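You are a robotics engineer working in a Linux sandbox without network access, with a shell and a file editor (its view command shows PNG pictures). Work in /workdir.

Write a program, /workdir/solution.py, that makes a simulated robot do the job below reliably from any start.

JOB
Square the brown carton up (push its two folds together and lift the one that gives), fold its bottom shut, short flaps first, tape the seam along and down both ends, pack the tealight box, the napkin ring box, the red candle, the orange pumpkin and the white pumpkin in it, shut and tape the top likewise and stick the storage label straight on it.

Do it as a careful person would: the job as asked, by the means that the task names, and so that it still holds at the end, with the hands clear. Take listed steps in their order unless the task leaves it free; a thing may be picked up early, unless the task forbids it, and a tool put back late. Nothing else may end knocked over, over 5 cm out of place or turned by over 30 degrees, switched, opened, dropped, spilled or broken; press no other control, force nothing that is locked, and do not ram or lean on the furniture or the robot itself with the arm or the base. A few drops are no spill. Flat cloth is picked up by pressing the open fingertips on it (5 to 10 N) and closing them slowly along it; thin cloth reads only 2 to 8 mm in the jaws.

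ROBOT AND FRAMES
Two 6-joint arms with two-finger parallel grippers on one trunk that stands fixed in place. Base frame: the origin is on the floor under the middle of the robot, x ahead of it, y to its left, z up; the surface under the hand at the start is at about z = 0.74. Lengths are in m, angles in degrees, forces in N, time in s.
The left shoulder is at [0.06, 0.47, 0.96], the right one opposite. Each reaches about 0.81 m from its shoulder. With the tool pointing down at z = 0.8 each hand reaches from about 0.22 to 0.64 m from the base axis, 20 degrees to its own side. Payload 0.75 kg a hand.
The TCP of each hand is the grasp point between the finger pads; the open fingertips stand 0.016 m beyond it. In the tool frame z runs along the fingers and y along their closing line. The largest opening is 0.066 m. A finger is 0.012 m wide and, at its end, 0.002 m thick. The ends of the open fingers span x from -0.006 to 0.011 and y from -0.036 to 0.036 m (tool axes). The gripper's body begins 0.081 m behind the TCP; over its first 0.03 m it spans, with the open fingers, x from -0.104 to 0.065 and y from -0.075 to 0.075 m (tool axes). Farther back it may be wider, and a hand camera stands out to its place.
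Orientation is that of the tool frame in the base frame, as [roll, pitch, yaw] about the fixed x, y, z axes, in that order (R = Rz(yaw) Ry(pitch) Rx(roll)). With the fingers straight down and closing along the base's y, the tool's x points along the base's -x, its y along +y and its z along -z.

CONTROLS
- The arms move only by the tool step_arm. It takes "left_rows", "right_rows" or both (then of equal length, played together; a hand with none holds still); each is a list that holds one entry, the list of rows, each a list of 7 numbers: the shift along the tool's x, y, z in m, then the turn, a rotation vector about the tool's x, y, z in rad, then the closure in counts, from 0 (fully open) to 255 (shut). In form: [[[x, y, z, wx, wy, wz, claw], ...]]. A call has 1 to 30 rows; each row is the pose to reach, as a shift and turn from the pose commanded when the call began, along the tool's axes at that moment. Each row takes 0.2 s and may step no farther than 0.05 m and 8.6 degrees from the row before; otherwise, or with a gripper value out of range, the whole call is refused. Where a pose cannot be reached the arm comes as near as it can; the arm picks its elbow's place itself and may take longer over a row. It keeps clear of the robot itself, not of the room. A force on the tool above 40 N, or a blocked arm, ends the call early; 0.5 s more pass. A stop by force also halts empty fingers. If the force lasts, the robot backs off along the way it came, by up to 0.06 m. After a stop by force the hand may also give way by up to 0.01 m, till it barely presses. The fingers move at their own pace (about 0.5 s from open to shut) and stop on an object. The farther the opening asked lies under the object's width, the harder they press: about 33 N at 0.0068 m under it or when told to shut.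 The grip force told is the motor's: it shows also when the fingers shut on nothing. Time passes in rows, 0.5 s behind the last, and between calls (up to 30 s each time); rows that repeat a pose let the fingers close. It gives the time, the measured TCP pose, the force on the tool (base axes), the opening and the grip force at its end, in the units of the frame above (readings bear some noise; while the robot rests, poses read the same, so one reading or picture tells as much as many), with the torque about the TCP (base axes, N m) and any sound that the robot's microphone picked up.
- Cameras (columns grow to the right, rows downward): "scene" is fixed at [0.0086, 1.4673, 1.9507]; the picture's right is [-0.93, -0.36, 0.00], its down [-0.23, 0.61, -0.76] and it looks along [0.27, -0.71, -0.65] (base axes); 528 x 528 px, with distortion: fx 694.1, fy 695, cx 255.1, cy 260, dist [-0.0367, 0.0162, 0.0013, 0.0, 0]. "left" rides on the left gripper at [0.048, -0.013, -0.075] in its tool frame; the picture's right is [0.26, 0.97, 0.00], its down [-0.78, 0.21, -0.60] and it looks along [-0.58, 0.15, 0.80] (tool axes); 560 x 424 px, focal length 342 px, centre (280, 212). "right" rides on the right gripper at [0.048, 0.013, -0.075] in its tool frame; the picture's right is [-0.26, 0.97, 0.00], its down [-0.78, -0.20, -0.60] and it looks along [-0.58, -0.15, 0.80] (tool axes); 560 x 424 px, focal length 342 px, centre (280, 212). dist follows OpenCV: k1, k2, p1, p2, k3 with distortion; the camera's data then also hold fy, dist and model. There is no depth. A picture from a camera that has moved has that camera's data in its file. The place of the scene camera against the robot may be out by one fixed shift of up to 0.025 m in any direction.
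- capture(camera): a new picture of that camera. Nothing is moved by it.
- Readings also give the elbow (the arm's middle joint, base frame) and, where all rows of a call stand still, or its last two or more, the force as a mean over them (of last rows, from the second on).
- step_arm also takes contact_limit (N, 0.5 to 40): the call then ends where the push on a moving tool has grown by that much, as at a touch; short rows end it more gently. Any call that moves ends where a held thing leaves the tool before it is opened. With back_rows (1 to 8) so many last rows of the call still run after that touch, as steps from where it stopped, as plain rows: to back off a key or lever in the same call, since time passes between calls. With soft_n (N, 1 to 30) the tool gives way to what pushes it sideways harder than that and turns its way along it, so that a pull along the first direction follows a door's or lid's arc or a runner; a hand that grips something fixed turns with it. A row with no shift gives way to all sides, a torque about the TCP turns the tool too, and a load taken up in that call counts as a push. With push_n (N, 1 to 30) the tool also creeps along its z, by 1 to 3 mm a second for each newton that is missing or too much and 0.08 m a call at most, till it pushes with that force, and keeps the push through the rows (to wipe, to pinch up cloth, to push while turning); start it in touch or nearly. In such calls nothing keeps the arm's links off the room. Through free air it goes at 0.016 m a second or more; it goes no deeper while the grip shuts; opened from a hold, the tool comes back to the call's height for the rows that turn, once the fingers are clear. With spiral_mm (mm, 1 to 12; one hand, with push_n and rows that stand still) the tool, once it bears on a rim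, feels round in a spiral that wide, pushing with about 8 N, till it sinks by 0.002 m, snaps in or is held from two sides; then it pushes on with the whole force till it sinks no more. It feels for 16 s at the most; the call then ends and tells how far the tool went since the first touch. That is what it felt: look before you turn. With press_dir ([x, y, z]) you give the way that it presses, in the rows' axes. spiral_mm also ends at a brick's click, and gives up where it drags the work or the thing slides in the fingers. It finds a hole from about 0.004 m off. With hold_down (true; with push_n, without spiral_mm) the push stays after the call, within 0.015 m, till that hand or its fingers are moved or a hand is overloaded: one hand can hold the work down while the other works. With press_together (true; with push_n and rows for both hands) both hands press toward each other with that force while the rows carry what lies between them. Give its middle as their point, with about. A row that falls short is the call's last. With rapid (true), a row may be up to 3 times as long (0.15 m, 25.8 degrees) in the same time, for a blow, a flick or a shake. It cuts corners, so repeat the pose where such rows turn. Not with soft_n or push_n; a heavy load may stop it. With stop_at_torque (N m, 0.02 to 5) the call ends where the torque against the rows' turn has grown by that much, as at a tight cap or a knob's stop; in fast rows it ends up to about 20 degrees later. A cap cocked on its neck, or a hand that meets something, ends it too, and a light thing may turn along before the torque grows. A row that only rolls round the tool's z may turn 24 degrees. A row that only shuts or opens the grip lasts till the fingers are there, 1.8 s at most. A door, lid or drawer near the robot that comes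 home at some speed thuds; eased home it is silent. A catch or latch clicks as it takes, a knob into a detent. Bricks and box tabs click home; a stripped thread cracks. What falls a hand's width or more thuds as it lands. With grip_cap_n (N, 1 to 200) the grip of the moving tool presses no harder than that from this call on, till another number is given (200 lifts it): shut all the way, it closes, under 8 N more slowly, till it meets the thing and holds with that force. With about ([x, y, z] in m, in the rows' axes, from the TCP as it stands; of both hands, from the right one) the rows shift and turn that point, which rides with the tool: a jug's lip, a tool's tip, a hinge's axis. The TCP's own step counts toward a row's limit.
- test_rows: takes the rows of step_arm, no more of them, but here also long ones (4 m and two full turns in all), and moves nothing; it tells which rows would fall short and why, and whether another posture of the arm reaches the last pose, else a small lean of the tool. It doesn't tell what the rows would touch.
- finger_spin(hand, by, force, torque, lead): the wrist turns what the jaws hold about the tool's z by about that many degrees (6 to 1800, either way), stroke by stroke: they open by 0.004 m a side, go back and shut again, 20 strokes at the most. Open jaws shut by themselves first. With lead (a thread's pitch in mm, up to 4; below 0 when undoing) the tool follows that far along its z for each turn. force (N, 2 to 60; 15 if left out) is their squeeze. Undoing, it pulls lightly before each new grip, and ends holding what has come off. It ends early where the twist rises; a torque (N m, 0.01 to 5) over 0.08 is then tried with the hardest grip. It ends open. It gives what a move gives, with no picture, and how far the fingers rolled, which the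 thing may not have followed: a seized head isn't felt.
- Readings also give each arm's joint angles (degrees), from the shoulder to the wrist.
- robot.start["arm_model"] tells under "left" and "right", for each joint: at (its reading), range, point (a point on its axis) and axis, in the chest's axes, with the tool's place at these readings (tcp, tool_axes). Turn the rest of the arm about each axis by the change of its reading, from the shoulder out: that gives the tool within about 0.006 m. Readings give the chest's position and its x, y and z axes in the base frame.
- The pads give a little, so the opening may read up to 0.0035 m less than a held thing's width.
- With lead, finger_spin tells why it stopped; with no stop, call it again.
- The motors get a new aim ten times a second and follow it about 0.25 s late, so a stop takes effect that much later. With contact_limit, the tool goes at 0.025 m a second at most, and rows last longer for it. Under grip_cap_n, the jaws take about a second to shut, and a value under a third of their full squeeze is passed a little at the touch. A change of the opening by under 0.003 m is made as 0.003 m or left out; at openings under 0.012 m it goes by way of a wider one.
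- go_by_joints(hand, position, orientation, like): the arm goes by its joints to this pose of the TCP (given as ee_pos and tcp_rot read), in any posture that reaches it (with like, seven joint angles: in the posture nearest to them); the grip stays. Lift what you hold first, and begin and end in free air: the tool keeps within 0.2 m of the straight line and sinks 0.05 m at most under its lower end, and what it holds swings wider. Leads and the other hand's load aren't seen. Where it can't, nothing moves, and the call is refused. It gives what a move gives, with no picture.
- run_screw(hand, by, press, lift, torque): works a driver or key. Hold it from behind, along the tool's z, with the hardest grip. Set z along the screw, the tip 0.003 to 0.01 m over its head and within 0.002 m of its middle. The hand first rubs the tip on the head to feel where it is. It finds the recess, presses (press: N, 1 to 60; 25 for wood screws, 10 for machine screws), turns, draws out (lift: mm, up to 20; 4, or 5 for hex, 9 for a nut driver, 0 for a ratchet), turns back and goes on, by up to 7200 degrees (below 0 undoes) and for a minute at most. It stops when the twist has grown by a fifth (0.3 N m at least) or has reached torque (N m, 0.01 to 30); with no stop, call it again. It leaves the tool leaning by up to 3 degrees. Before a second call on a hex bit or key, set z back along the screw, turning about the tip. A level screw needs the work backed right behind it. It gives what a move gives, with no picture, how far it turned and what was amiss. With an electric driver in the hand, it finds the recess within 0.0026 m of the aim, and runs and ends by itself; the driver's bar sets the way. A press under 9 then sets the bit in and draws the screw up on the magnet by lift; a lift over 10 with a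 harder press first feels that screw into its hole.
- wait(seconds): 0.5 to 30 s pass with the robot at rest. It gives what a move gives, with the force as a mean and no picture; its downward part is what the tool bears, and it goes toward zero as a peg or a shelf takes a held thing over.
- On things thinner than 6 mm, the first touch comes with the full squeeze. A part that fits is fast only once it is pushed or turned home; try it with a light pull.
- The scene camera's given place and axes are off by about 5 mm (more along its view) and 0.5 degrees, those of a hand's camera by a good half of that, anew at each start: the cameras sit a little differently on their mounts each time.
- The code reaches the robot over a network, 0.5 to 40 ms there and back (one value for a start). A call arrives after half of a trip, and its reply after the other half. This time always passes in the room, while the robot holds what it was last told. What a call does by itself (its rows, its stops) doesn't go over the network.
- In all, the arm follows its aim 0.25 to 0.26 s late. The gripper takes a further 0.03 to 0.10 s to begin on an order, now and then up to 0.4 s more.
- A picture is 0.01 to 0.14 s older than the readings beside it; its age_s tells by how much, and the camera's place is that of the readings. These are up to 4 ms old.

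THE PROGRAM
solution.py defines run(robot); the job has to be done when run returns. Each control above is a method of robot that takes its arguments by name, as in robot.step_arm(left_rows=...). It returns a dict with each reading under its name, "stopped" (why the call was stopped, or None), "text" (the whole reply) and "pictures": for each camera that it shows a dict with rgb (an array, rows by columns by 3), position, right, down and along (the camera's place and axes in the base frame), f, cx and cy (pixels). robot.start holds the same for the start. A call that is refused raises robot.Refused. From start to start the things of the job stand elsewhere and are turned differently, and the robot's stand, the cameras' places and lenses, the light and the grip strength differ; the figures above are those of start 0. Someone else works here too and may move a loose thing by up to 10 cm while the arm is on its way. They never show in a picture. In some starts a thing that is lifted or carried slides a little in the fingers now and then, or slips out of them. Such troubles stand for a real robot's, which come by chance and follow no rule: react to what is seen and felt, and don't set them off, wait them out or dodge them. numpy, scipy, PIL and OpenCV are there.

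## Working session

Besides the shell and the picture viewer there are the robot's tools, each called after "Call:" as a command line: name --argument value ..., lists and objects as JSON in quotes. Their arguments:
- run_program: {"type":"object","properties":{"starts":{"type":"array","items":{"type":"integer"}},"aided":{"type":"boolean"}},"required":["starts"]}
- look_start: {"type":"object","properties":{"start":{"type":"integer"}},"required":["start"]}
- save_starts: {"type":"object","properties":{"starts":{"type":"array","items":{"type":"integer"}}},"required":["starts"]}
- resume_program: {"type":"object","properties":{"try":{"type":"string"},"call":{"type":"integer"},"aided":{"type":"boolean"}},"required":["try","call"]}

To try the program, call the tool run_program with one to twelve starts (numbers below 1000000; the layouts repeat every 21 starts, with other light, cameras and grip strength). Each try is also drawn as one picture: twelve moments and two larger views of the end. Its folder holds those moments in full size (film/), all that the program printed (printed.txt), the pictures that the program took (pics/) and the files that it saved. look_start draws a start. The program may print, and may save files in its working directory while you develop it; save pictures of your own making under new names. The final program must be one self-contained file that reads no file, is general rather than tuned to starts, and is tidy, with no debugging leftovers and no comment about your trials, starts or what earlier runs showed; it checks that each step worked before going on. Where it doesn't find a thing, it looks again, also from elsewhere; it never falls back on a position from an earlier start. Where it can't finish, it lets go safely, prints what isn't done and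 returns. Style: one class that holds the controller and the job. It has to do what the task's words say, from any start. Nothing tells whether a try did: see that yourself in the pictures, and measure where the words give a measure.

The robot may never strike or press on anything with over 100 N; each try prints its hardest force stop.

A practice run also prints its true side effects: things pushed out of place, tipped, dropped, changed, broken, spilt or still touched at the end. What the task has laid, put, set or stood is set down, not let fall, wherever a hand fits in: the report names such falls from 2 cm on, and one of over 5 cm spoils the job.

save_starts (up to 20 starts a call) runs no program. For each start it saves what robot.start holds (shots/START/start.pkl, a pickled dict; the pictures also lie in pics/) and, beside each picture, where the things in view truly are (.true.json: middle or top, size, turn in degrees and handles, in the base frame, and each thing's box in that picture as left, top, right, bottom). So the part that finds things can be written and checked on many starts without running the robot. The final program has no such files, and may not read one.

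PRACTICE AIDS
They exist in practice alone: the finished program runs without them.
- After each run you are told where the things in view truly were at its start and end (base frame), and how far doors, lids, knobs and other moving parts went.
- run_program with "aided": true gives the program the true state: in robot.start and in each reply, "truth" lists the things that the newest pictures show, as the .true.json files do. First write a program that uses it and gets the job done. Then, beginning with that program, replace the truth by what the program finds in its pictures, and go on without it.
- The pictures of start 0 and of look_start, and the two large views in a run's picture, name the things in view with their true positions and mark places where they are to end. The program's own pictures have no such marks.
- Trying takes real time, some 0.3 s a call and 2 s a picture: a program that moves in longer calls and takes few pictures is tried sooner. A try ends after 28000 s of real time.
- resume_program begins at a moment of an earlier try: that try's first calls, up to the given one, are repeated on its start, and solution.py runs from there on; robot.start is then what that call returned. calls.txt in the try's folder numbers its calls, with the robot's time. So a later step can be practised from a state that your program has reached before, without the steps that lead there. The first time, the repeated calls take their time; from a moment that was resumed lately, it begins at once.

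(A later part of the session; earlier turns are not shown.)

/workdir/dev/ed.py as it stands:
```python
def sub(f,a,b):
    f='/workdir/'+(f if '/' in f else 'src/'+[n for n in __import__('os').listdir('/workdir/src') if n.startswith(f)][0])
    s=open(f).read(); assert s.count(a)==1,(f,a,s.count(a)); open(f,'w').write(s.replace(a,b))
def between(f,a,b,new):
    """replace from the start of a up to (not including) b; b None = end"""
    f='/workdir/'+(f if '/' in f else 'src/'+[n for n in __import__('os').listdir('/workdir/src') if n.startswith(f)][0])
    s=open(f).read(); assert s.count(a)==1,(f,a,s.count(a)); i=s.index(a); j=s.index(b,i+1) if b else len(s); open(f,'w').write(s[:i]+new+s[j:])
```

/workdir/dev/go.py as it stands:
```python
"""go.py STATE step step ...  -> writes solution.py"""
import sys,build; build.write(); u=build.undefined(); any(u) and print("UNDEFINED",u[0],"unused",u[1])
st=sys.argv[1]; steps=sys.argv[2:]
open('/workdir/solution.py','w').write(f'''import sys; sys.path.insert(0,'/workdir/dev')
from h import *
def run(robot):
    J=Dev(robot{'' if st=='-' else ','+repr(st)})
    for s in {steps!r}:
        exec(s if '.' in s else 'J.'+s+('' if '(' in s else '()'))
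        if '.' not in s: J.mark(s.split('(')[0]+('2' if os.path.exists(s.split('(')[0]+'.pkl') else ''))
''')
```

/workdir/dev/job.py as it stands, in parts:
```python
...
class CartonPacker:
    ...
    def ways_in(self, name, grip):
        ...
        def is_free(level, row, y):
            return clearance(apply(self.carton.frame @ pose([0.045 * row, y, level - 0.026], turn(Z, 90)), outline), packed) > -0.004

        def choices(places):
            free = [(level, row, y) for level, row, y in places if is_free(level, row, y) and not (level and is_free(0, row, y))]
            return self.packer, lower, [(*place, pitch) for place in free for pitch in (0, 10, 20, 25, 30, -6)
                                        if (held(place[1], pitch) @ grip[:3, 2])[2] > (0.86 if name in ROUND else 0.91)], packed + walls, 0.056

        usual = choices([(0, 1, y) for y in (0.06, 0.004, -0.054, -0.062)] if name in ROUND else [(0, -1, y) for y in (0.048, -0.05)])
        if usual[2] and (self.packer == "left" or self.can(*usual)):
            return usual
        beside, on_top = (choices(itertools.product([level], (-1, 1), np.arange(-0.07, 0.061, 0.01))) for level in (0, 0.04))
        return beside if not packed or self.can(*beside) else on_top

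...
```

```bash
cd /workdir/dev; cat > _e.py <<'E'
from ed import *
sub('60','(0.06, 0.004, -0.054, -0.062)','(0.06, 0, -0.054, -0.062)')
E
python3 _e.py; df -h /workdir | tail -1; du -sh ../runs; python3 go.py - 'J.LETGO=1' 'J.work()'
```

```text
/dev/vda        252G   19G   64G  23% /
17G	../runs
```

Call:
run_program --starts '[91,92,93,94,95,96,97,98,99,100]' --aided true

```text
start 91: the program ran to its end; ended at 1366 s after 821 calls; force stops 0; side effects: none; picture: runs/119_start91/film.png
truly, at the start (base frame, m): brown carton middle [0.5, -0.038, 0.742], turned -82.0 degrees; tealight box middle [0.554, 0.301, 0.758], turned -136.0 degrees; brown carton inside top [0.451, -0.045, 0.828], turned -82.0 degrees; napkin ring box middle [0.495, 0.424, 0.76], turned 149.0 degrees; red candle middle [0.499, 0.146, 0.761], turned 87.0 degrees; orange pumpkin middle [0.358, 0.21, 0.762], turned -171.0 degrees; white pumpkin middle [0.374, 0.292, 0.762], turned -177.0 degrees; storage label middle [0.689, -0.444, 0.815], turned -126.0 degrees; brown carton left bottom flap middle [0.401, -0.017, 0.749], turned to 0.0 degrees (shut 90.0, open 0.0); brown carton front bottom flap middle [0.402, -0.053, 0.742], turned to 0.0 degrees (shut 90.0, open 0.0); brown carton back bottom flap middle [0.427, -0.221, 0.752], turned to 0.0 degrees (shut 90.0, open 0.0); brown carton left wall middle [0.495, -0.003, 0.749], turned to 2.0 degrees (shut 90.0, open 0.0); brown carton back wall middle [0.525, -0.206, 0.752], turned to 178.0 degrees (shut 90.0, open 0.0); brown carton left top flap middle [0.589, 0.01, 0.749], turned to 0.0 degrees (shut 90.0, open 0.0); brown carton front top flap middle [0.598, -0.024, 0.742], turned to 0.0 degrees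 (shut 90.0, open 0.0)
truly, at the end (base frame, m): brown carton middle [0.444, 0.027, 0.797], turned -51.0 degrees; storage label middle [0.41, 0.001, 0.855], turned 39.0 degrees; red tape gun middle [0.43, -0.453, 0.769], turned 9.0 degrees; brown carton right top flap middle [0.427, -0.09, 0.849], turned to 90.0 degrees (shut 90.0, open 0.0); brown carton right wall middle [0.454, -0.123, 0.797], turned to 89.6 degrees (shut 90.0, open 0.0); brown carton back top flap middle [0.344, -0.057, 0.853], turned to 90.2 degrees (shut 90.0, open 0.0); brown carton back wall middle [0.31, -0.084, 0.797], turned to 90.4 degrees (shut 90.0, open 0.0); brown carton left top flap middle [0.328, 0.033, 0.849], turned to 90.0 degrees (shut 90.0, open 0.0); brown carton left wall middle [0.3, 0.066, 0.797], turned to 89.6 degrees (shut 90.0, open 0.0)
truly, parts that move: brown carton left bottom flap turns from 90 (shut) to 0 (open) degrees: 0 at the start, 0 to 123.6 on the way, 89.7 at the end; brown carton front bottom flap turns from 90 (shut) to 0 (open) degrees: 0 at the start, 0 to 90.3 on the way, 90 at the end; brown carton back bottom flap turns from 90 (shut) to 0 (open) degrees: 0 at the start, -0.1 to 90.3 on the way, 90 at the end; brown carton left wall turns from 90 (shut) to 0 (open) degrees: 2 at the start, 2 to 135 on the way, 89.6 at the end; brown carton back wall turns from 90 (shut) to 0 (open) degrees: 178 at the start, 45 to 178 on the way, 90.4 at the end; brown carton left top flap turns from 90 (shut) to 0 (open) degrees: 0 at the start, 0 to 129.5 on the way, 90 at the end; brown carton front top flap turns from 90 (shut) to 0 (open) degrees: 0 at the start, 0 to 90.3 on the way, 90.3 at the end; brown carton back top flap turns from 90 (shut) to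 0 (open) degrees: 0 at the start, -2.5 to 90.3 on the way, 90.2 at the end
The carton is packed, taped and labelled.

start 92: the program ran to its end; ended at 1557 s after 972 calls; force stops 0; side effects: none; picture: runs/119_start92/film.png
truly, at the start (base frame, m): brown carton middle [0.499, -0.054, 0.742], turned -92.0 degrees; tealight box middle [0.321, 0.159, 0.758], turned -178.0 degrees; brown carton inside top [0.449, -0.052, 0.828], turned -92.0 degrees; napkin ring box middle [0.411, 0.26, 0.76], turned -88.0 degrees; red candle middle [0.46, 0.365, 0.761], turned -110.0 degrees; orange pumpkin middle [0.515, 0.259, 0.762], turned 2.0 degrees; white pumpkin middle [0.437, 0.158, 0.762], turned -142.0 degrees; storage label middle [0.682, -0.48, 0.815], turned -76.0 degrees; brown carton front bottom flap middle [0.4, -0.05, 0.742], turned to 0.0 degrees (shut 90.0, open 0.0); brown carton left bottom flap middle [0.405, -0.015, 0.749], turned to 0.0 degrees (shut 90.0, open 0.0); brown carton back bottom flap middle [0.394, -0.22, 0.752], turned to 0.0 degrees (shut 90.0, open 0.0); brown carton left wall middle [0.5, -0.019, 0.749], turned to 2.0 degrees (shut 90.0, open 0.0); brown carton right bottom flap middle [0.397, -0.255, 0.745], turned to -0.0 degrees (shut 90.0, open 0.0); brown carton back wall middle [0.493, -0.224, 0.752], turned to 178.0 degrees (shut 90.0, open 0.0); brown carton left top flap middle [0.595, -0.022, 0.749], turned to 0.0 degrees (shut 90.0, open 0.0); brown carton front top flap middle [0.597, -0.057, 0.742], turned to 0.0 degrees (shut 90.0, open 0.0)
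truly, at the end (base frame, m): brown carton middle [0.435, -0.002, 0.797], turned -54.0 degrees; storage label middle [0.4, -0.025, 0.855], turned 36.0 degrees; red tape gun middle [0.416, -0.429, 0.769], turned 23.0 degrees; brown carton right top flap middle [0.412, -0.114, 0.849], turned to 90.0 degrees (shut 90.0, open 0.0); brown carton right wall middle [0.436, -0.15, 0.797], turned to 91.2 degrees (shut 90.0, open 0.0); brown carton back top flap middle [0.328, -0.076, 0.853], turned to 90.1 degrees (shut 90.0, open 0.0); brown carton back wall middle [0.293, -0.101, 0.797], turned to 88.8 degrees (shut 90.0, open 0.0); brown carton front top flap middle [0.401, -0.027, 0.853], turned to 90.3 degrees (shut 90.0, open 0.0)
truly, parts that move: brown carton front bottom flap turns from 90 (shut) to 0 (open) degrees: 0 at the start, -1 to 90.3 on the way, 90 at the end; brown carton left bottom flap turns from 90 (shut) to 0 (open) degrees: 0 at the start, 0 to 131.5 on the way, 89.7 at the end; brown carton back bottom flap turns from 90 (shut) to 0 (open) degrees: 0 at the start, -0.6 to 90.3 on the way, 90 at the end; brown carton left wall turns from 90 (shut) to 0 (open) degrees: 2 at the start, 2 to 135 on the way, 91.2 at the end; brown carton right bottom flap turns from 90 (shut) to 0 (open) degrees: -0 at the start, -0 to 125.8 on the way, 89.7 at the end; brown carton back wall turns from 90 (shut) to 0 (open) degrees: 178 at the start, 45 to 178 on the way, 88.8 at the end; brown carton left top flap turns from 90 (shut) to 0 (open) degrees: 0 at the start, 0 to 128.3 on the way, 90 at the end; brown carton front top flap turns from 90 (shut) to 0 (open) degrees: 0 at the start, -2.7 to 90.3 on the way, 90.3 at the end
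The carton is packed, taped and labelled.

start 93: the program ran to its end; ended at 1496 s after 864 calls; force stops 0; side effects: none; picture: runs/119_start93/film.png
truly, at the start (base frame, m): brown carton middle [0.483, 0.013, 0.742], turned -107.0 degrees; tealight box middle [0.649, 0.206, 0.758], turned -112.0 degrees; brown carton inside top [0.436, 0.028, 0.828], turned -107.0 degrees; napkin ring box middle [0.55, 0.242, 0.76], turned 53.0 degrees; red candle middle [0.405, 0.246, 0.761], turned -6.0 degrees; orange pumpkin middle [0.354, 0.376, 0.762], turned -130.0 degrees; white pumpkin middle [0.32, 0.218, 0.762], turned 137.0 degrees; storage label middle [0.669, -0.45, 0.815], turned -117.0 degrees; brown carton back bottom flap middle [0.338, -0.12, 0.752], turned to 0.0 degrees (shut 90.0, open 0.0); brown carton back wall middle [0.433, -0.149, 0.752], turned to 178.0 degrees (shut 90.0, open 0.0); brown carton front bottom flap middle [0.389, 0.043, 0.742], turned to 0.0 degrees (shut 90.0, open 0.0); brown carton left bottom flap middle [0.403, 0.075, 0.749], turned to 0.0 degrees (shut 90.0, open 0.0); brown carton left wall middle [0.493, 0.047, 0.749], turned to 2.0 degrees (shut 90.0, open 0.0); brown carton back top flap middle [0.527, -0.178, 0.752], turned to 0.0 degrees (shut 90.0, open 0.0); brown carton front top flap middle [0.577, -0.016, 0.742], turned to 0.0 degrees (shut 90.0, open 0.0); brown carton left top flap middle [0.584, 0.019, 0.749], turned to 0.0 degrees (shut 90.0, open 0.0)
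truly, at the end (base frame, m): brown carton middle [0.454, 0.014, 0.797], turned -53.0 degrees; storage label middle [0.422, -0.012, 0.855], turned 37.0 degrees; red tape gun middle [0.415, -0.419, 0.769], turned 10.0 degrees; brown carton right top flap middle [0.432, -0.104, 0.849], turned to 90.0 degrees (shut 90.0, open 0.0); brown carton right wall middle [0.459, -0.138, 0.797], turned to 88.4 degrees (shut 90.0, open 0.0); brown carton back top flap middle [0.352, -0.068, 0.853], turned to 90.2 degrees (shut 90.0, open 0.0); brown carton back wall middle [0.318, -0.094, 0.797], turned to 91.6 degrees (shut 90.0, open 0.0)
truly, parts that move: brown carton back bottom flap turns from 90 (shut) to 0 (open) degrees: 0 at the start, -0.1 to 90.3 on the way, 90 at the end; brown carton back wall turns from 90 (shut) to 0 (open) degrees: 178 at the start, 45 to 178 on the way, 91.6 at the end; brown carton front bottom flap turns from 90 (shut) to 0 (open) degrees: 0 at the start, 0 to 90.3 on the way, 90 at the end; brown carton left bottom flap turns from 90 (shut) to 0 (open) degrees: 0 at the start, 0 to 124.9 on the way, 89.7 at the end; brown carton left wall turns from 90 (shut) to 0 (open) degrees: 2 at the start, 2 to 135 on the way, 88.4 at the end; brown carton back top flap turns from 90 (shut) to 0 (open) degrees: 0 at the start, -2.4 to 90.3 on the way, 90.2 at the end; brown carton front top flap turns from 90 (shut) to 0 (open) degrees: 0 at the start, 0 to 90.3 on the way, 90.2 at the end; brown carton left top flap turns from 90 (shut) to 0 (open) degrees: 0 at the start, 0 to 128 on the way, 90 at the end
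The carton is packed, taped and labelled.

start 94: the program ran to its end; ended at 1429 s after 847 calls; force stops 0; side effects: none; picture: runs/119_start94/film.png
truly, at the start (base frame, m): brown carton middle [0.403, 0.0, 0.742], turned -77.0 degrees; tealight box middle [0.553, 0.243, 0.758], turned -178.0 degrees; brown carton inside top [0.355, -0.011, 0.828], turned -77.0 degrees; napkin ring box middle [0.443, 0.307, 0.76], turned -58.0 degrees; red candle middle [0.569, 0.336, 0.761], turned 131.0 degrees; orange pumpkin middle [0.606, 0.121, 0.762], turned -97.0 degrees; storage label middle [0.71, -0.353, 0.815], turned -64.0 degrees; brown carton front bottom flap middle [0.307, -0.022, 0.742], turned to 0.0 degrees (shut 90.0, open 0.0); brown carton left bottom flap middle [0.303, 0.013, 0.749], turned to 0.0 degrees (shut 90.0, open 0.0); brown carton back bottom flap middle [0.345, -0.188, 0.752], turned to 0.0 degrees (shut 90.0, open 0.0); brown carton right bottom flap middle [0.356, -0.221, 0.745], turned to -0.0 degrees (shut 90.0, open 0.0); brown carton left wall middle [0.395, 0.034, 0.749], turned to 2.0 degrees (shut 90.0, open 0.0); brown carton back wall middle [0.441, -0.166, 0.752], turned to 178.0 degrees (shut 90.0, open 0.0); brown carton left top flap middle [0.488, 0.055, 0.749], turned to 0.0 degrees (shut 90.0, open 0.0); brown carton right wall middle [0.449, -0.2, 0.745], turned to 2.0 degrees (shut 90.0, open 0.0); brown carton front top flap middle [0.5, 0.022, 0.742], turned to 0.0 degrees (shut 90.0, open 0.0)
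truly, at the end (base frame, m): brown carton middle [0.433, 0.014, 0.797], turned -53.0 degrees; storage label middle [0.4, -0.014, 0.855], turned 37.0 degrees; red tape gun middle [0.42, -0.416, 0.769], turned 8.0 degrees; brown carton right top flap middle [0.412, -0.105, 0.849], turned to 90.0 degrees (shut 90.0, open 0.0); brown carton right wall middle [0.44, -0.138, 0.797], turned to 87.8 degrees (shut 90.0, open 0.0); brown carton back top flap middle [0.333, -0.07, 0.853], turned to 90.2 degrees (shut 90.0, open 0.0); brown carton back wall middle [0.299, -0.096, 0.797], turned to 92.2 degrees (shut 90.0, open 0.0)
truly, parts that move: brown carton front bottom flap turns from 90 (shut) to 0 (open) degrees: 0 at the start, 0 to 90.3 on the way, 90 at the end; brown carton left bottom flap turns from 90 (shut) to 0 (open) degrees: 0 at the start, 0 to 130.1 on the way, 89.7 at the end; brown carton back bottom flap turns from 90 (shut) to 0 (open) degrees: 0 at the start, -0.2 to 90.3 on the way, 90 at the end; brown carton right bottom flap turns from 90 (shut) to 0 (open) degrees: -0 at the start, -0 to 126.7 on the way, 89.7 at the end; brown carton left wall turns from 90 (shut) to 0 (open) degrees: 2 at the start, 2 to 133.8 on the way, 87.8 at the end; brown carton back wall turns from 90 (shut) to 0 (open) degrees: 178 at the start, 46.2 to 178 on the way, 92.2 at the end; brown carton left top flap turns from 90 (shut) to 0 (open) degrees: 0 at the start, 0 to 128.8 on the way, 90 at the end; brown carton right wall turns from 90 (shut) to 0 (open) degrees: 2 at the start, 2 to 133.8 on the way, 87.8 at the end
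The carton is packed, taped and labelled.

start 95: the program ran to its end; ended at 1368 s after 819 calls; force stops 0; side effects: none; picture: runs/119_start95/film.png
truly, at the start (base frame, m): brown carton middle [0.408, 0.002, 0.742], turned -84.0 degrees; tealight box middle [0.656, 0.138, 0.758], turned 88.0 degrees; brown carton inside top [0.359, -0.003, 0.828], turned -84.0 degrees; napkin ring box middle [0.544, 0.237, 0.76], turned 60.0 degrees; red candle middle [0.441, 0.315, 0.761], turned -170.0 degrees; orange pumpkin middle [0.374, 0.185, 0.762], turned -168.0 degrees; white pumpkin middle [0.324, 0.282, 0.762], turned 1.0 degrees; storage label middle [0.658, -0.342, 0.815], turned -89.0 degrees; brown carton back bottom flap middle [0.328, -0.177, 0.752], turned to 0.0 degrees (shut 90.0, open 0.0); brown carton back wall middle [0.426, -0.167, 0.752], turned to 178.0 degrees (shut 90.0, open 0.0); brown carton front bottom flap middle [0.31, -0.008, 0.742], turned to 0.0 degrees (shut 90.0, open 0.0); brown carton left bottom flap middle [0.31, 0.027, 0.749], turned to 0.0 degrees (shut 90.0, open 0.0); brown carton left wall middle [0.405, 0.037, 0.749], turned to 2.0 degrees (shut 90.0, open 0.0); brown carton back top flap middle [0.525, -0.156, 0.752], turned to 0.0 degrees (shut 90.0, open 0.0); brown carton front top flap middle [0.507, 0.013, 0.742], turned to 0.0 degrees (shut 90.0, open 0.0); brown carton left top flap middle [0.499, 0.047, 0.749], turned to 0.0 degrees (shut 90.0, open 0.0)
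truly, at the end (base frame, m): brown carton middle [0.495, -0.09, 0.797], turned -68.0 degrees; storage label middle [0.453, -0.106, 0.855], turned 23.0 degrees; red tape gun middle [0.422, -0.379, 0.769], turned 19.0 degrees; brown carton right top flap middle [0.445, -0.197, 0.849], turned to 90.0 degrees (shut 90.0, open 0.0); brown carton right wall middle [0.462, -0.237, 0.797], turned to 89.1 degrees (shut 90.0, open 0.0); brown carton back top flap middle [0.376, -0.142, 0.853], turned to 90.2 degrees (shut 90.0, open 0.0); brown carton back wall middle [0.336, -0.158, 0.797], turned to 90.9 degrees (shut 90.0, open 0.0); brown carton front top flap middle [0.455, -0.106, 0.853], turned to 90.3 degrees (shut 90.0, open 0.0); brown carton left top flap middle [0.386, -0.051, 0.849], turned to 90.0 degrees (shut 90.0, open 0.0)
truly, parts that move: brown carton back bottom flap turns from 90 (shut) to 0 (open) degrees: 0 at the start, -0.2 to 90.3 on the way, 90 at the end; brown carton back wall turns from 90 (shut) to 0 (open) degrees: 178 at the start, 45 to 178 on the way, 90.9 at the end; brown carton front bottom flap turns from 90 (shut) to 0 (open) degrees: 0 at the start, 0 to 90.3 on the way, 90 at the end; brown carton left bottom flap turns from 90 (shut) to 0 (open) degrees: 0 at the start, 0 to 131.1 on the way, 89.7 at the end; brown carton left wall turns from 90 (shut) to 0 (open) degrees: 2 at the start, 2 to 135 on the way, 89.1 at the end; brown carton back top flap turns from 90 (shut) to 0 (open) degrees: 0 at the start, -2.5 to 90.3 on the way, 90.2 at the end; brown carton front top flap turns from 90 (shut) to 0 (open) degrees: 0 at the start, -0.1 to 90.3 on the way, 90.3 at the end; brown carton left top flap turns from 90 (shut) to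 0 (open) degrees: 0 at the start, 0 to 130.6 on the way, 90 at the end
The carton is packed, taped and labelled.

start 96: the program ran to its end; ended at 1361 s after 830 calls; force stops 0; side effects: none; picture: runs/119_start96/film.png
truly, at the start (base frame, m): brown carton middle [0.382, -0.047, 0.742], turned -89.0 degrees; tealight box middle [0.538, 0.394, 0.758], turned -141.0 degrees; brown carton inside top [0.332, -0.048, 0.828], turned -89.0 degrees; napkin ring box middle [0.443, 0.178, 0.76], turned 45.0 degrees; red candle middle [0.516, 0.282, 0.761], turned -59.0 degrees; orange pumpkin middle [0.676, 0.152, 0.762], turned -144.0 degrees; white pumpkin middle [0.359, 0.427, 0.762], turned 52.0 degrees; storage label middle [0.692, -0.413, 0.815], turned -81.0 degrees; brown carton left bottom flap middle [0.286, -0.014, 0.749], turned to 0.0 degrees (shut 90.0, open 0.0); brown carton front bottom flap middle [0.283, -0.049, 0.742], turned to 0.0 degrees (shut 90.0, open 0.0); brown carton left wall middle [0.381, -0.012, 0.749], turned to 2.0 degrees (shut 90.0, open 0.0); brown carton back bottom flap middle [0.287, -0.219, 0.752], turned to 0.0 degrees (shut 90.0, open 0.0); brown carton back wall middle [0.386, -0.216, 0.752], turned to 178.0 degrees (shut 90.0, open 0.0); brown carton left top flap middle [0.476, -0.009, 0.749], turned to 0.0 degrees (shut 90.0, open 0.0); brown carton right bottom flap middle [0.292, -0.254, 0.745], turned to -0.0 degrees (shut 90.0, open 0.0); brown carton front top flap middle [0.481, -0.044, 0.742], turned to 0.0 degrees (shut 90.0, open 0.0)
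truly, at the end (base frame, m): brown carton middle [0.508, -0.071, 0.797], turned -65.0 degrees; storage label middle [0.471, -0.09, 0.855], turned 26.0 degrees; red tape gun middle [0.431, -0.505, 0.769], turned 4.0 degrees; brown carton right top flap middle [0.463, -0.18, 0.849], turned to 90.0 degrees (shut 90.0, open 0.0); brown carton back top flap middle [0.39, -0.128, 0.853], turned to 90.2 degrees (shut 90.0, open 0.0); brown carton right wall middle [0.481, -0.219, 0.797], turned to 89.5 degrees (shut 90.0, open 0.0); brown carton back wall middle [0.351, -0.147, 0.797], turned to 90.5 degrees (shut 90.0, open 0.0); brown carton front top flap middle [0.469, -0.09, 0.853], turned to 90.2 degrees (shut 90.0, open 0.0); brown carton left top flap middle [0.396, -0.038, 0.849], turned to 90.0 degrees (shut 90.0, open 0.0)
truly, parts that move: brown carton left bottom flap turns from 90 (shut) to 0 (open) degrees: 0 at the start, 0 to 131.3 on the way, 89.7 at the end; brown carton front bottom flap turns from 90 (shut) to 0 (open) degrees: 0 at the start, 0 to 90.3 on the way, 90 at the end; brown carton left wall turns from 90 (shut) to 0 (open) degrees: 2 at the start, 2 to 134.7 on the way, 89.5 at the end; brown carton back bottom flap turns from 90 (shut) to 0 (open) degrees: 0 at the start, 0 to 90.3 on the way, 90 at the end; brown carton back wall turns from 90 (shut) to 0 (open) degrees: 178 at the start, 45.3 to 178 on the way, 90.5 at the end; brown carton left top flap turns from 90 (shut) to 0 (open) degrees: 0 at the start, 0 to 129.9 on the way, 90 at the end; brown carton right bottom flap turns from 90 (shut) to 0 (open) degrees: -0 at the start, -0 to 129.3 on the way, 89.7 at the end; brown carton front top flap turns from 90 (shut) to 0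 (open) degrees: 0 at the start, 0 to 90.3 on the way, 90.2 at the end
The carton is packed, taped and labelled.

start 97: the program ran to its end; ended at 1370 s after 839 calls; force stops 0; side effects: none; picture: runs/119_start97/film.png
truly, at the start (base frame, m): brown carton middle [0.391, 0.14, 0.742], turned -94.0 degrees; tealight box middle [0.391, 0.502, 0.758], turned -53.0 degrees; brown carton inside top [0.342, 0.143, 0.828], turned -94.0 degrees; napkin ring box middle [0.628, 0.128, 0.76], turned 115.0 degrees; orange pumpkin middle [0.509, 0.358, 0.762], turned 2.0 degrees; white pumpkin middle [0.293, 0.501, 0.762], turned -118.0 degrees; storage label middle [0.649, -0.373, 0.815], turned -125.0 degrees; brown carton back wall middle [0.379, -0.03, 0.752], turned to 178.0 degrees (shut 90.0, open 0.0); brown carton back bottom flap middle [0.281, -0.023, 0.752], turned to 0.0 degrees (shut 90.0, open 0.0); brown carton right bottom flap middle [0.282, -0.058, 0.745], turned to -0.0 degrees (shut 90.0, open 0.0); brown carton back top flap middle [0.478, -0.037, 0.752], turned to 0.0 degrees (shut 90.0, open 0.0); brown carton front bottom flap middle [0.293, 0.147, 0.742], turned to 0.0 degrees (shut 90.0, open 0.0); brown carton left wall middle [0.394, 0.175, 0.749], turned to 2.0 degrees (shut 90.0, open 0.0); brown carton left bottom flap middle [0.299, 0.181, 0.749], turned to 0.0 degrees (shut 90.0, open 0.0); brown carton front top flap middle [0.49, 0.133, 0.742], turned to 0.0 degrees (shut 90.0, open 0.0); brown carton left top flap middle [0.488, 0.168, 0.749], turned to 0.0 degrees (shut 90.0, open 0.0)
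truly, at the end (base frame, m): brown carton middle [0.432, 0.012, 0.797], turned -52.0 degrees; storage label middle [0.398, -0.017, 0.855], turned 37.0 degrees; red tape gun middle [0.4, -0.347, 0.769], turned 28.0 degrees; brown carton right top flap middle [0.412, -0.107, 0.849], turned to 90.0 degrees (shut 90.0, open 0.0); brown carton right wall middle [0.44, -0.14, 0.797], turned to 87.8 degrees (shut 90.0, open 0.0); brown carton back top flap middle [0.333, -0.073, 0.853], turned to 90.2 degrees (shut 90.0, open 0.0); brown carton back wall middle [0.299, -0.099, 0.797], turned to 92.2 degrees (shut 90.0, open 0.0); label feeder middle [0.67, -0.388, 0.777], turned -125.0 degrees
truly, parts that move: brown carton back wall turns from 90 (shut) to 0 (open) degrees: 178 at the start, 45.5 to 178 on the way, 92.2 at the end; brown carton back bottom flap turns from 90 (shut) to 0 (open) degrees: 0 at the start, -0.6 to 90.3 on the way, 90 at the end; brown carton right bottom flap turns from 90 (shut) to 0 (open) degrees: -0 at the start, -0 to 133.9 on the way, 89.7 at the end; brown carton back top flap turns from 90 (shut) to 0 (open) degrees: 0 at the start, -2.5 to 90.3 on the way, 90.2 at the end; brown carton front bottom flap turns from 90 (shut) to 0 (open) degrees: 0 at the start, 0 to 90.3 on the way, 90 at the end; brown carton left wall turns from 90 (shut) to 0 (open) degrees: 2 at the start, 2 to 134.5 on the way, 87.8 at the end; brown carton left bottom flap turns from 90 (shut) to 0 (open) degrees: 0 at the start, 0 to 130.9 on the way, 89.7 at the end; brown carton front top flap turns from 90 (shut) to 0 (open) degrees: 0 at the start, -2.2 to 90.3 on the way, 90.3 at the end
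The carton is packed, taped and labelled.

start 98: the program ran to its end; ended at 1536 s after 899 calls; force stops 0; side effects: none; picture: runs/119_start98/film.png
truly, at the start (base frame, m): brown carton middle [0.402, 0.058, 0.742], turned -82.0 degrees; tealight box middle [0.469, 0.409, 0.758], turned -164.0 degrees; brown carton inside top [0.353, 0.052, 0.828], turned -82.0 degrees; napkin ring box middle [0.606, 0.21, 0.76], turned 94.0 degrees; red candle middle [0.72, 0.197, 0.761], turned 51.0 degrees; orange pumpkin middle [0.444, 0.285, 0.762], turned 29.0 degrees; white pumpkin middle [0.631, 0.329, 0.762], turned 18.0 degrees; storage label middle [0.667, -0.313, 0.815], turned -110.0 degrees; brown carton back bottom flap middle [0.326, -0.123, 0.752], turned to 0.0 degrees (shut 90.0, open 0.0); brown carton front bottom flap middle [0.304, 0.045, 0.742], turned to 0.0 degrees (shut 90.0, open 0.0); brown carton back wall middle [0.424, -0.11, 0.752], turned to 178.0 degrees (shut 90.0, open 0.0); brown carton left bottom flap middle [0.303, 0.081, 0.749], turned to 0.0 degrees (shut 90.0, open 0.0); brown carton left wall middle [0.397, 0.093, 0.749], turned to 2.0 degrees (shut 90.0, open 0.0); brown carton right bottom flap middle [0.335, -0.157, 0.745], turned to -0.0 degrees (shut 90.0, open 0.0); brown carton right wall middle [0.429, -0.145, 0.745], turned to 2.0 degrees (shut 90.0, open 0.0); brown carton back top flap middle [0.522, -0.097, 0.752], turned to 0.0 degrees (shut 90.0, open 0.0)
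truly, at the end (base frame, m): brown carton middle [0.445, 0.023, 0.797], turned -51.0 degrees; storage label middle [0.415, -0.002, 0.855], turned 37.0 degrees; red tape gun middle [0.41, -0.382, 0.769], turned 10.0 degrees; brown carton right top flap middle [0.428, -0.092, 0.849], turned to 90.0 degrees (shut 90.0, open 0.0); brown carton right wall middle [0.455, -0.126, 0.797], turned to 90.2 degrees (shut 90.0, open 0.0); brown carton back top flap middle [0.344, -0.059, 0.853], turned to 90.2 degrees (shut 90.0, open 0.0); brown carton back wall middle [0.311, -0.086, 0.797], turned to 89.8 degrees (shut 90.0, open 0.0); brown carton left top flap middle [0.328, 0.029, 0.849], turned to 90.0 degrees (shut 90.0, open 0.0); brown carton left wall middle [0.301, 0.063, 0.797], turned to 90.2 degrees (shut 90.0, open 0.0)
truly, parts that move: brown carton back bottom flap turns from 90 (shut) to 0 (open) degrees: 0 at the start, -0.2 to 90.3 on the way, 90 at the end; brown carton front bottom flap turns from 90 (shut) to 0 (open) degrees: 0 at the start, 0 to 90.3 on the way, 90 at the end; brown carton back wall turns from 90 (shut) to 0 (open) degrees: 178 at the start, 45 to 178 on the way, 89.8 at the end; brown carton left bottom flap turns from 90 (shut) to 0 (open) degrees: 0 at the start, 0 to 130.1 on the way, 89.7 at the end; brown carton left wall turns from 90 (shut) to 0 (open) degrees: 2 at the start, 2 to 135 on the way, 90.2 at the end; brown carton right bottom flap turns from 90 (shut) to 0 (open) degrees: -0 at the start, -0 to 126.4 on the way, 89.7 at the end; brown carton right wall turns from 90 (shut) to 0 (open) degrees: 2 at the start, 2 to 135 on the way, 90.2 at the end; brown carton back top flap turns from 90 (shut) to 0 (open) degrees: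 0 at the start, -2.4 to 90.3 on the way, 90.2 at the end
The carton is packed, taped and labelled.

start 99: the program ran to its end; ended at 1395 s after 825 calls; force stops 0; side effects: none; picture: runs/119_start99/film.png
truly, at the start (base frame, m): brown carton middle [0.45, 0.085, 0.742], turned -90.0 degrees; tealight box middle [0.649, 0.204, 0.758], turned -11.0 degrees; brown carton inside top [0.4, 0.085, 0.828], turned -90.0 degrees; napkin ring box middle [0.511, 0.484, 0.76], turned -28.0 degrees; red candle middle [0.639, 0.375, 0.761], turned 73.0 degrees; orange pumpkin middle [0.489, 0.307, 0.762], turned -167.0 degrees; white pumpkin middle [0.638, 0.295, 0.762], turned 15.0 degrees; storage label middle [0.675, -0.34, 0.815], turned -90.0 degrees; brown carton back bottom flap middle [0.351, -0.085, 0.752], turned to 0.0 degrees (shut 90.0, open 0.0); brown carton front bottom flap middle [0.351, 0.085, 0.742], turned to 0.0 degrees (shut 90.0, open 0.0); brown carton left bottom flap middle [0.355, 0.12, 0.749], turned to 0.0 degrees (shut 90.0, open 0.0); brown carton back wall middle [0.45, -0.085, 0.752], turned to 178.0 degrees (shut 90.0, open 0.0); brown carton left wall middle [0.45, 0.12, 0.749], turned to 2.0 degrees (shut 90.0, open 0.0); brown carton back top flap middle [0.549, -0.085, 0.752], turned to 0.0 degrees (shut 90.0, open 0.0); brown carton front top flap middle [0.549, 0.085, 0.742], turned to 0.0 degrees (shut 90.0, open 0.0); brown carton left top flap middle [0.545, 0.12, 0.749], turned to 0.0 degrees (shut 90.0, open 0.0)
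truly, at the end (base frame, m): brown carton middle [0.497, -0.069, 0.797], turned -64.0 degrees; storage label middle [0.461, -0.086, 0.855], turned 26.0 degrees; red tape gun middle [0.427, -0.359, 0.769], turned 10.0 degrees; brown carton right top flap middle [0.453, -0.178, 0.849], turned to 90.0 degrees (shut 90.0, open 0.0); brown carton right wall middle [0.472, -0.217, 0.797], turned to 89.6 degrees (shut 90.0, open 0.0); brown carton back top flap middle [0.38, -0.127, 0.853], turned to 90.2 degrees (shut 90.0, open 0.0); brown carton back wall middle [0.341, -0.146, 0.797], turned to 90.4 degrees (shut 90.0, open 0.0); brown carton front top flap middle [0.459, -0.088, 0.853], turned to 90.3 degrees (shut 90.0, open 0.0); brown carton left top flap middle [0.385, -0.037, 0.849], turned to 90.0 degrees (shut 90.0, open 0.0)
truly, parts that move: brown carton back bottom flap turns from 90 (shut) to 0 (open) degrees: 0 at the start, 0 to 90.3 on the way, 90 at the end; brown carton front bottom flap turns from 90 (shut) to 0 (open) degrees: 0 at the start, 0 to 90.3 on the way, 90 at the end; brown carton left bottom flap turns from 90 (shut) to 0 (open) degrees: 0 at the start, 0 to 125.2 on the way, 89.7 at the end; brown carton back wall turns from 90 (shut) to 0 (open) degrees: 178 at the start, 45 to 178 on the way, 90.4 at the end; brown carton left wall turns from 90 (shut) to 0 (open) degrees: 2 at the start, 2 to 135 on the way, 89.6 at the end; brown carton back top flap turns from 90 (shut) to 0 (open) degrees: 0 at the start, -2.5 to 90.3 on the way, 90.2 at the end; brown carton front top flap turns from 90 (shut) to 0 (open) degrees: 0 at the start, 0 to 90.3 on the way, 90.3 at the end; brown carton left top flap turns from 90 (shut) to 0 (open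) degrees: 0 at the start, 0 to 128.3 on the way, 90 at the end
The carton is packed, taped and labelled.

start 100: the program ran to its end; ended at 1823 s after 883 calls; force stops 0; side effects: none; picture: runs/119_start100/film.png
truly, at the start (base frame, m): brown carton middle [0.334, 0.22, 0.742], turned -90.0 degrees; tealight box middle [0.561, -0.015, 0.758], turned -138.0 degrees; brown carton inside top [0.285, 0.22, 0.828], turned -90.0 degrees; napkin ring box middle [0.564, 0.512, 0.76], turned 162.0 degrees; red candle middle [0.63, 0.305, 0.761], turned 127.0 degrees; orange pumpkin middle [0.373, 0.469, 0.762], turned -108.0 degrees; white pumpkin middle [0.543, 0.411, 0.762], turned 179.0 degrees; storage label middle [0.665, -0.175, 0.815], turned -82.0 degrees; brown carton back wall middle [0.335, 0.05, 0.752], turned to 178.0 degrees (shut 90.0, open 0.0); brown carton back bottom flap middle [0.236, 0.05, 0.752], turned to 0.0 degrees (shut 90.0, open 0.0); brown carton back top flap middle [0.434, 0.051, 0.752], turned to 0.0 degrees (shut 90.0, open 0.0); brown carton front bottom flap middle [0.236, 0.22, 0.742], turned to 0.0 degrees (shut 90.0, open 0.0); brown carton left wall middle [0.334, 0.255, 0.749], turned to 2.0 degrees (shut 90.0, open 0.0); brown carton left bottom flap middle [0.239, 0.255, 0.749], turned to 0.0 degrees (shut 90.0, open 0.0); red tape gun middle [0.407, -0.166, 0.769], turned 2.0 degrees; brown carton front top flap middle [0.433, 0.221, 0.742], turned to 0.0 degrees (shut 90.0, open 0.0)
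truly, at the end (base frame, m): brown carton middle [0.427, -0.076, 0.881], turned -26.0 degrees; tealight box middle [0.551, 0.205, 0.758], turned 143.0 degrees; brown carton inside top [0.465, 0.001, 0.931], turned -26.0 degrees; napkin ring box middle [0.564, 0.512, 0.76], turned 162.0 degrees; red candle middle [0.63, 0.305, 0.761], turned 127.0 degrees; orange pumpkin middle [0.373, 0.469, 0.762], turned -108.0 degrees; white pumpkin middle [0.543, 0.411, 0.762], turned 179.0 degrees; storage label middle [0.665, -0.175, 0.815], turned -82.0 degrees; red tape gun middle [0.4, -0.177, 0.769], turned 1.0 degrees; brown carton left wall middle [0.358, 0.055, 0.881], turned to 88.5 degrees (shut 90.0, open 0.0); brown carton left bottom flap middle [0.396, 0.035, 0.933], turned to 90.0 degrees (shut 90.0, open 0.0); brown carton front bottom flap middle [0.446, -0.038, 0.937], turned to 90.2 degrees (shut 90.0, open 0.0); brown carton back wall middle [0.508, 0.077, 0.881], turned to 91.5 degrees (shut 90.0, open 0.0); brown carton back bottom flap middle [0.488, 0.039, 0.937], turned to 90.3 degrees (shut 90.0, open 0.0)
truly, parts that move: brown carton back wall turns from 90 (shut) to 0 (open) degrees: 178 at the start, 46.2 to 178 on the way, 91.5 at the end; brown carton back bottom flap turns from 90 (shut) to 0 (open) degrees: 0 at the start, -1.3 to 90.3 on the way, 90.3 at the end; brown carton back top flap turns from 90 (shut) to 0 (open) degrees: 0 at the start, 0 to 1.8 on the way, 0.7 at the end; brown carton front bottom flap turns from 90 (shut) to 0 (open) degrees: 0 at the start, -0.4 to 90.3 on the way, 90.2 at the end; brown carton left wall turns from 90 (shut) to 0 (open) degrees: 2 at the start, 2 to 133.8 on the way, 88.5 at the end; brown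 carton left bottom flap turns from 90 (shut) to 0 (open) degrees: 0 at the start, 0 to 124.9 on the way, 90 at the end; brown carton front top flap turns from 90 (shut) to 0 (open) degrees: 0 at the start, -0.1 to 1.8 on the way, 0.4 at the end; brown carton left top flap turns from 90 (shut) to 0 (open) degrees: 0 at the start, 0 to 0 on the way, -0 at the end
Not done: tape the bottom; lay it down; set it upright; pack the tealight box; pack the napkin ring box; pack the red candle; pack the orange pumpkin; pack the white pumpkin; fold the top's short flaps; fold the top's long flaps; tape the top; lay the label on; press the label on; bring the hands clear.
```

```bash
cd /workdir; cp dev/final_117.py solution.py; for s in 91 92 93 94 95 96 97 98 99; do grep -H TROUBLE runs/119_start$s/log.txt | cut -c6-190; done; grep -E "MARK|TROUBLE|gain|work place|gun back|plan (right|left) (up|roll|take|lift|lay|straddle|bear)|!!" runs/119_start100/log.txt | cut -c1-210 | head -70
```

```text
119_start92/log.txt:[760 1208s] TROUBLE 1 seal2 no tape comes off the roll @ seal:2580 tape_seam:2112 lay_tape:2238
119_start93/log.txt:[546 935s] TROUBLE 1 fold_short_flaps2 a move fell short: out of reach @ fold_short_flaps:1736 move:634 play:585
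119_start94/log.txt:[206 337s] TROUBLE 1 seal a move fell short: stopped in row 11 (right hand): the held thing left the tool; the commanded pose is now the measured one @ seal:2580 tap
119_start96/log.txt:[728 1182s] TROUBLE 1 seal2 a move fell short: out of reach @ seal:2580 tape_seam:2130 draw_in_gun:2193 swing:645 play:585
119_start97/log.txt:[312 488s] TROUBLE 1 seal a move fell short: out of reach @ seal:2580 tape_seam:2130 draw_in_gun:2193 swing:645 play:585
119_start98/log.txt:[226 360s] TROUBLE 1 seal a move fell short: stopped in row 9 (right hand): the held thing left the tool; the commanded pose is now the measured one @ seal:2580 tape
[39 66s] MARK take_stock
[71 109s] MARK clear_way
[133 195s] MARK square_up
[133 195s] work place 0.34 0.015 44.0 0.0506 ft
[149 234s] MARK stand_up
[155 250s] work place 0.34 0.015 44.0 0.0506 ft
[155 250s] gain folding 0.0173
[176 292s] TROUBLE 1 fold_short_flaps the short flaps do not stay down @ fold_short_flaps:1744
[178 294s] MARK trouble1
[189 321s] work place 0.34 0.015 44.0 0.0506 ft
[189 321s] gain folding 0.0215
[190] !! step_arm None ["left hand out of reach, approached as far as the arm can: row 17 (row 17: the arm can't take that pose from this posture; short by 0.007 m and 1.0 degrees)"]
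[237 425s] MARK fold_short_flaps
[278 495s] MARK fold_long_flaps
[278 495s] work place 0.35 0.05 50.0 0.0374 t
[278 495s] gain taping 0.0355
[300 537s] plan right take [60, 0, 7] 20
[311 555s] plan right lift [68, 0, 7] 50
[326 587s] plan right up [76] 31
[326 587s] plan right roll [70, 0, 0] 29
[328 597s] plan left straddle [30, 40] 50
[372 650s] plan left bear [0.06, 0.05, 45, 60] 17
[413] !! step_arm None ['heard: snap']
[415 714s] plan right lay [68, 0, 7] 27
[425 744s] gun back 0.0042 2.0276 [0. 0. 1.]
[449 785s] TROUBLE 2 seal the tape does not cover the seam and both ends @ seal:2583 check_tape:2168
[451 786s] MARK trouble2
[468 814s] work place 0.35 0.05 50.0 0.0368 t
[468 814s] gain taping 0.1178
[471 837s] plan right take [60, 0, 7] 21
[481 854s] plan right lift [68, 0, 7] 29
[502 891s] plan right up [35] 50
[502 891s] TROUBLE 3 seal the right hand has no reach for its roll @ seal:2580 tape_seam:2101 begin:871 plan:102 plan:865
[504 922s] MARK trouble3
[521 945s] work place 0.365 -0.055 35.0 0.0017 t
[521 945s] gain taping 0.1435
[521 945s] plan right lay [68, 0, 11] 12
[531 981s] gun back 0.0117 2.2042 [0. 0. 1.]
[534 987s] plan right take [60, 0, 7] 18
[540 999s] plan right lift [68, 0, 7] 34
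[561 1036s] plan right up [0] 50
[561 1036s] TROUBLE 4 seal the right hand has no reach for its roll @ seal:2580 tape_seam:2101 begin:871 plan:102 plan:865
[563 1050s] MARK trouble4
[580 1073s] work place 0.365 -0.055 35.0 0.0017 t
[580 1073s] gain taping 0.1456
[580 1073s] plan right lay [68, 0, 11] 13
[590 1125s] gun back 0.0066 1.0443 [0. 0. 1.]
[593 1131s] plan right take [60, 0, 7] 18
[599 1144s] plan right lift [68, 0, 7] 31
[620 1180s] plan right up [35] 50
[620 1180s] TROUBLE 5 seal the right hand has no reach for its roll @ seal:2580 tape_seam:2101 begin:871 plan:102 plan:865
[622 1204s] MARK trouble5
[639 1227s] work place 0.365 -0.055 35.0 0.0017 t
[639 1227s] gain taping 0.1455
[639 1227s] plan right lay [68, 0, 11] 13
[649 1279s] gun back 0.0106 0.7374 [0. 0. 1.]
[652 1284s] plan right take [60, 0, 7] 21
[658 1297s] plan right lift [68, 0, 7] 33
[679 1333s] plan right up [0] 50
[679 1333s] TROUBLE 6 seal the right hand has no reach for its roll @ seal:2580 tape_seam:2101 begin:871 plan:102 plan:865
[681 1364s] MARK trouble6
[698 1387s] work place 0.365 -0.055 35.0 0.0017 t
[698 1387s] gain taping 0.1457
[698 1387s] plan right lay [68, 0, 11] 13
[710 1423s] gun back 0.0037 1.713 [0. 0. 1.]
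[713 1428s] plan right take [60, 0, 7] 20
[723 1443s] plan right lift [68, 0, 7] 27
[744 1480s] plan right up [35] 50
[744 1480s] TROUBLE 7 seal the right hand has no reach for its roll @ seal:2580 tape_seam:2101 begin:871 plan:102 plan:865
[746 1511s] MARK trouble7
```

```bash
cd /workdir; awk -F'[][ ]' '$2>=278 && $2<=470' runs/119_start100/log.txt | grep -E "C\(|\] tape|carton q|rips|tuck" | sed -E 's/[a-z]+=[-0-9.]+ //g' | cut -c1-135 | awk '{k=$0; if (match(k,/C\([^)]*\)/)) {c=substr(k,RSTART,RLENGTH); if (c==last) next; last=c}; print}' | head -60; ls runs/119_start100/v | awk -F_ '$1>=400 && $1<=452' | tr '\n' ' '
```

```text
[284 512s] carry C(271 -30 881 y-53 t90) |l e0,1,-1 F-5.5,8.8,1 w65.8 |r e-2,1,0 F3.0,-4.5,-0 w66.1
[285 513s] carry C(270 -30 892 y-54 t90) |l e0,1,-2 F-2.3,2.7,2 w65.8 |r e-2,1,-2 F3.2,-4.3,-1 w66.1
[286 514s] carry C(278 -16 892 y-51 t90) |l e1,1,-2 F-0.5,-0.3,-1 w65.8 |r e-2,0,0 F3.7,-4.0,-1 w66.1
[287 515s] carry C(285 -2 893 y-48 t90) |l e2,2,-2 F3.1,-6.0,-1 w65.8 |r e-1,0,0 F3.3,-4.5,-3 w66.1
[291 519s] down C(285 -4 881 y-48 t90) |l e1,0,-1 F4.6,-7.4,-2 w65.8 |r e0,0,1 F0.8,1.0,1 w66.1
[297 533s] carton q0.54 err [-1. -4.  1.] y-0.1 skew -2.3 [53. 88. 52. 87.]
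[326 587s] carton q0.50 err [-1. -4.  1.] y-0.2 skew -1.6 [52. 88. 55. 88.]
[335 608s] hold C(285 -2 882 y-48 t90) |l e1,1,1 F-9.2,13.3,30 w65.5 |r e-1,1,-3 F1.5,1.8,-1 w21.6
[371 649s] rips [-100.  -82.  -64.  -46.  -22.]
[376 656s] hold C(285 -1 881 y-48 t90) |l e4,-2,3 F4.2,-5.4,11 w29.7 |r e-1,2,-1 F4.0,5.6,-2 w21.6
[398 677s] rips [-10.  -6.  14.  38.  56.  73.  93. 115.]
[411 696s] off C(286 -2 881 y-48 t90)
[413 706s] tuck 96.3509 67.0199 9.0877 62 11.1733
[437 760s] carton q0.46 err [-1. -5.  0.] y-0.4 skew -1.5 [90. 90. 88. 90.]
[437 760s]  C(427 -76 881 y-26 t90)
[443 779s] tape   .   .   .   .   .   .  61  64  65  68  67  67  68  69  70  71  71   .
[443 779s] tape   .   .   .   .   .  50  51  49  50  51  51  51  47  39  29   .   .   .
[443 779s] tape   .   .   .  54  53  54  57  57  58  59  58  60  63  64  65  78  77  75
[443 779s] tape   .   .   .  52  51  53  54  55  54  55  54  54  54  54  54  57  65  59
[443 779s] tape   .   .   .  44  43  47  51  51  56  56  59  62  58  54  50  80  78  75
[443 779s] tape  11   4   2   9  -3 -11   .   .   .   .   .   .   .   .  34   .   .   .
[449 785s] tape   .   .   .   .   .   .  61  64  65  68  67  67  68  69  70  71  71   .
[449 785s] tape   .   .   .   .   .  50  51  49  50  51  51  51  47  39  29   .   .   .
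[449 785s] tape   .   .   .  54  53  54  57  57  58  59  58  60  63  64  65  78  77  75
[449 785s] tape   .   .   .  52  51  53  54  55  54  55  54  54  54  54  54  57  65  59
[449 785s] tape   .   .   .  44  43  47  51  51  56  56  59  62  58  54  50  80  78  75
[449 785s] tape  11   4   2   9  -3 -11   .   .   .   .   .   .   .   .  34   .   .   .
[449 785s] tape   .   .   .  41  43  44  45  48  51  53  57  57  58  62  62  71  71  72
[449 785s] tape   .   .   .  51  51  45  35  23  11   1  -4  -7  -6   .   .   .   .   .
[468 814s] carton q0.42 err [-1. -5.  0.] y-0.1 skew -1.4 [90. 90. 88. 90.]
0425_right.jpg 0425_right.pkl 0428_fit.jpg 0428_left.jpg 0428_left.pkl 0431_fit.jpg 0431_right.jpg 0431_right.pkl 0434_fit.jpg 0434_left.jpg 0434_left.pkl 0437_fit.jpg 0437_right.jpg 0437_right.pkl 0440_left.jpg 0440_left.pkl 0443_right.jpg 0443_right.pkl 0446_left.jpg 0446_left.pkl 0449_right.jpg 0449_right.pkl 0450_scene_trouble.jpg 
```

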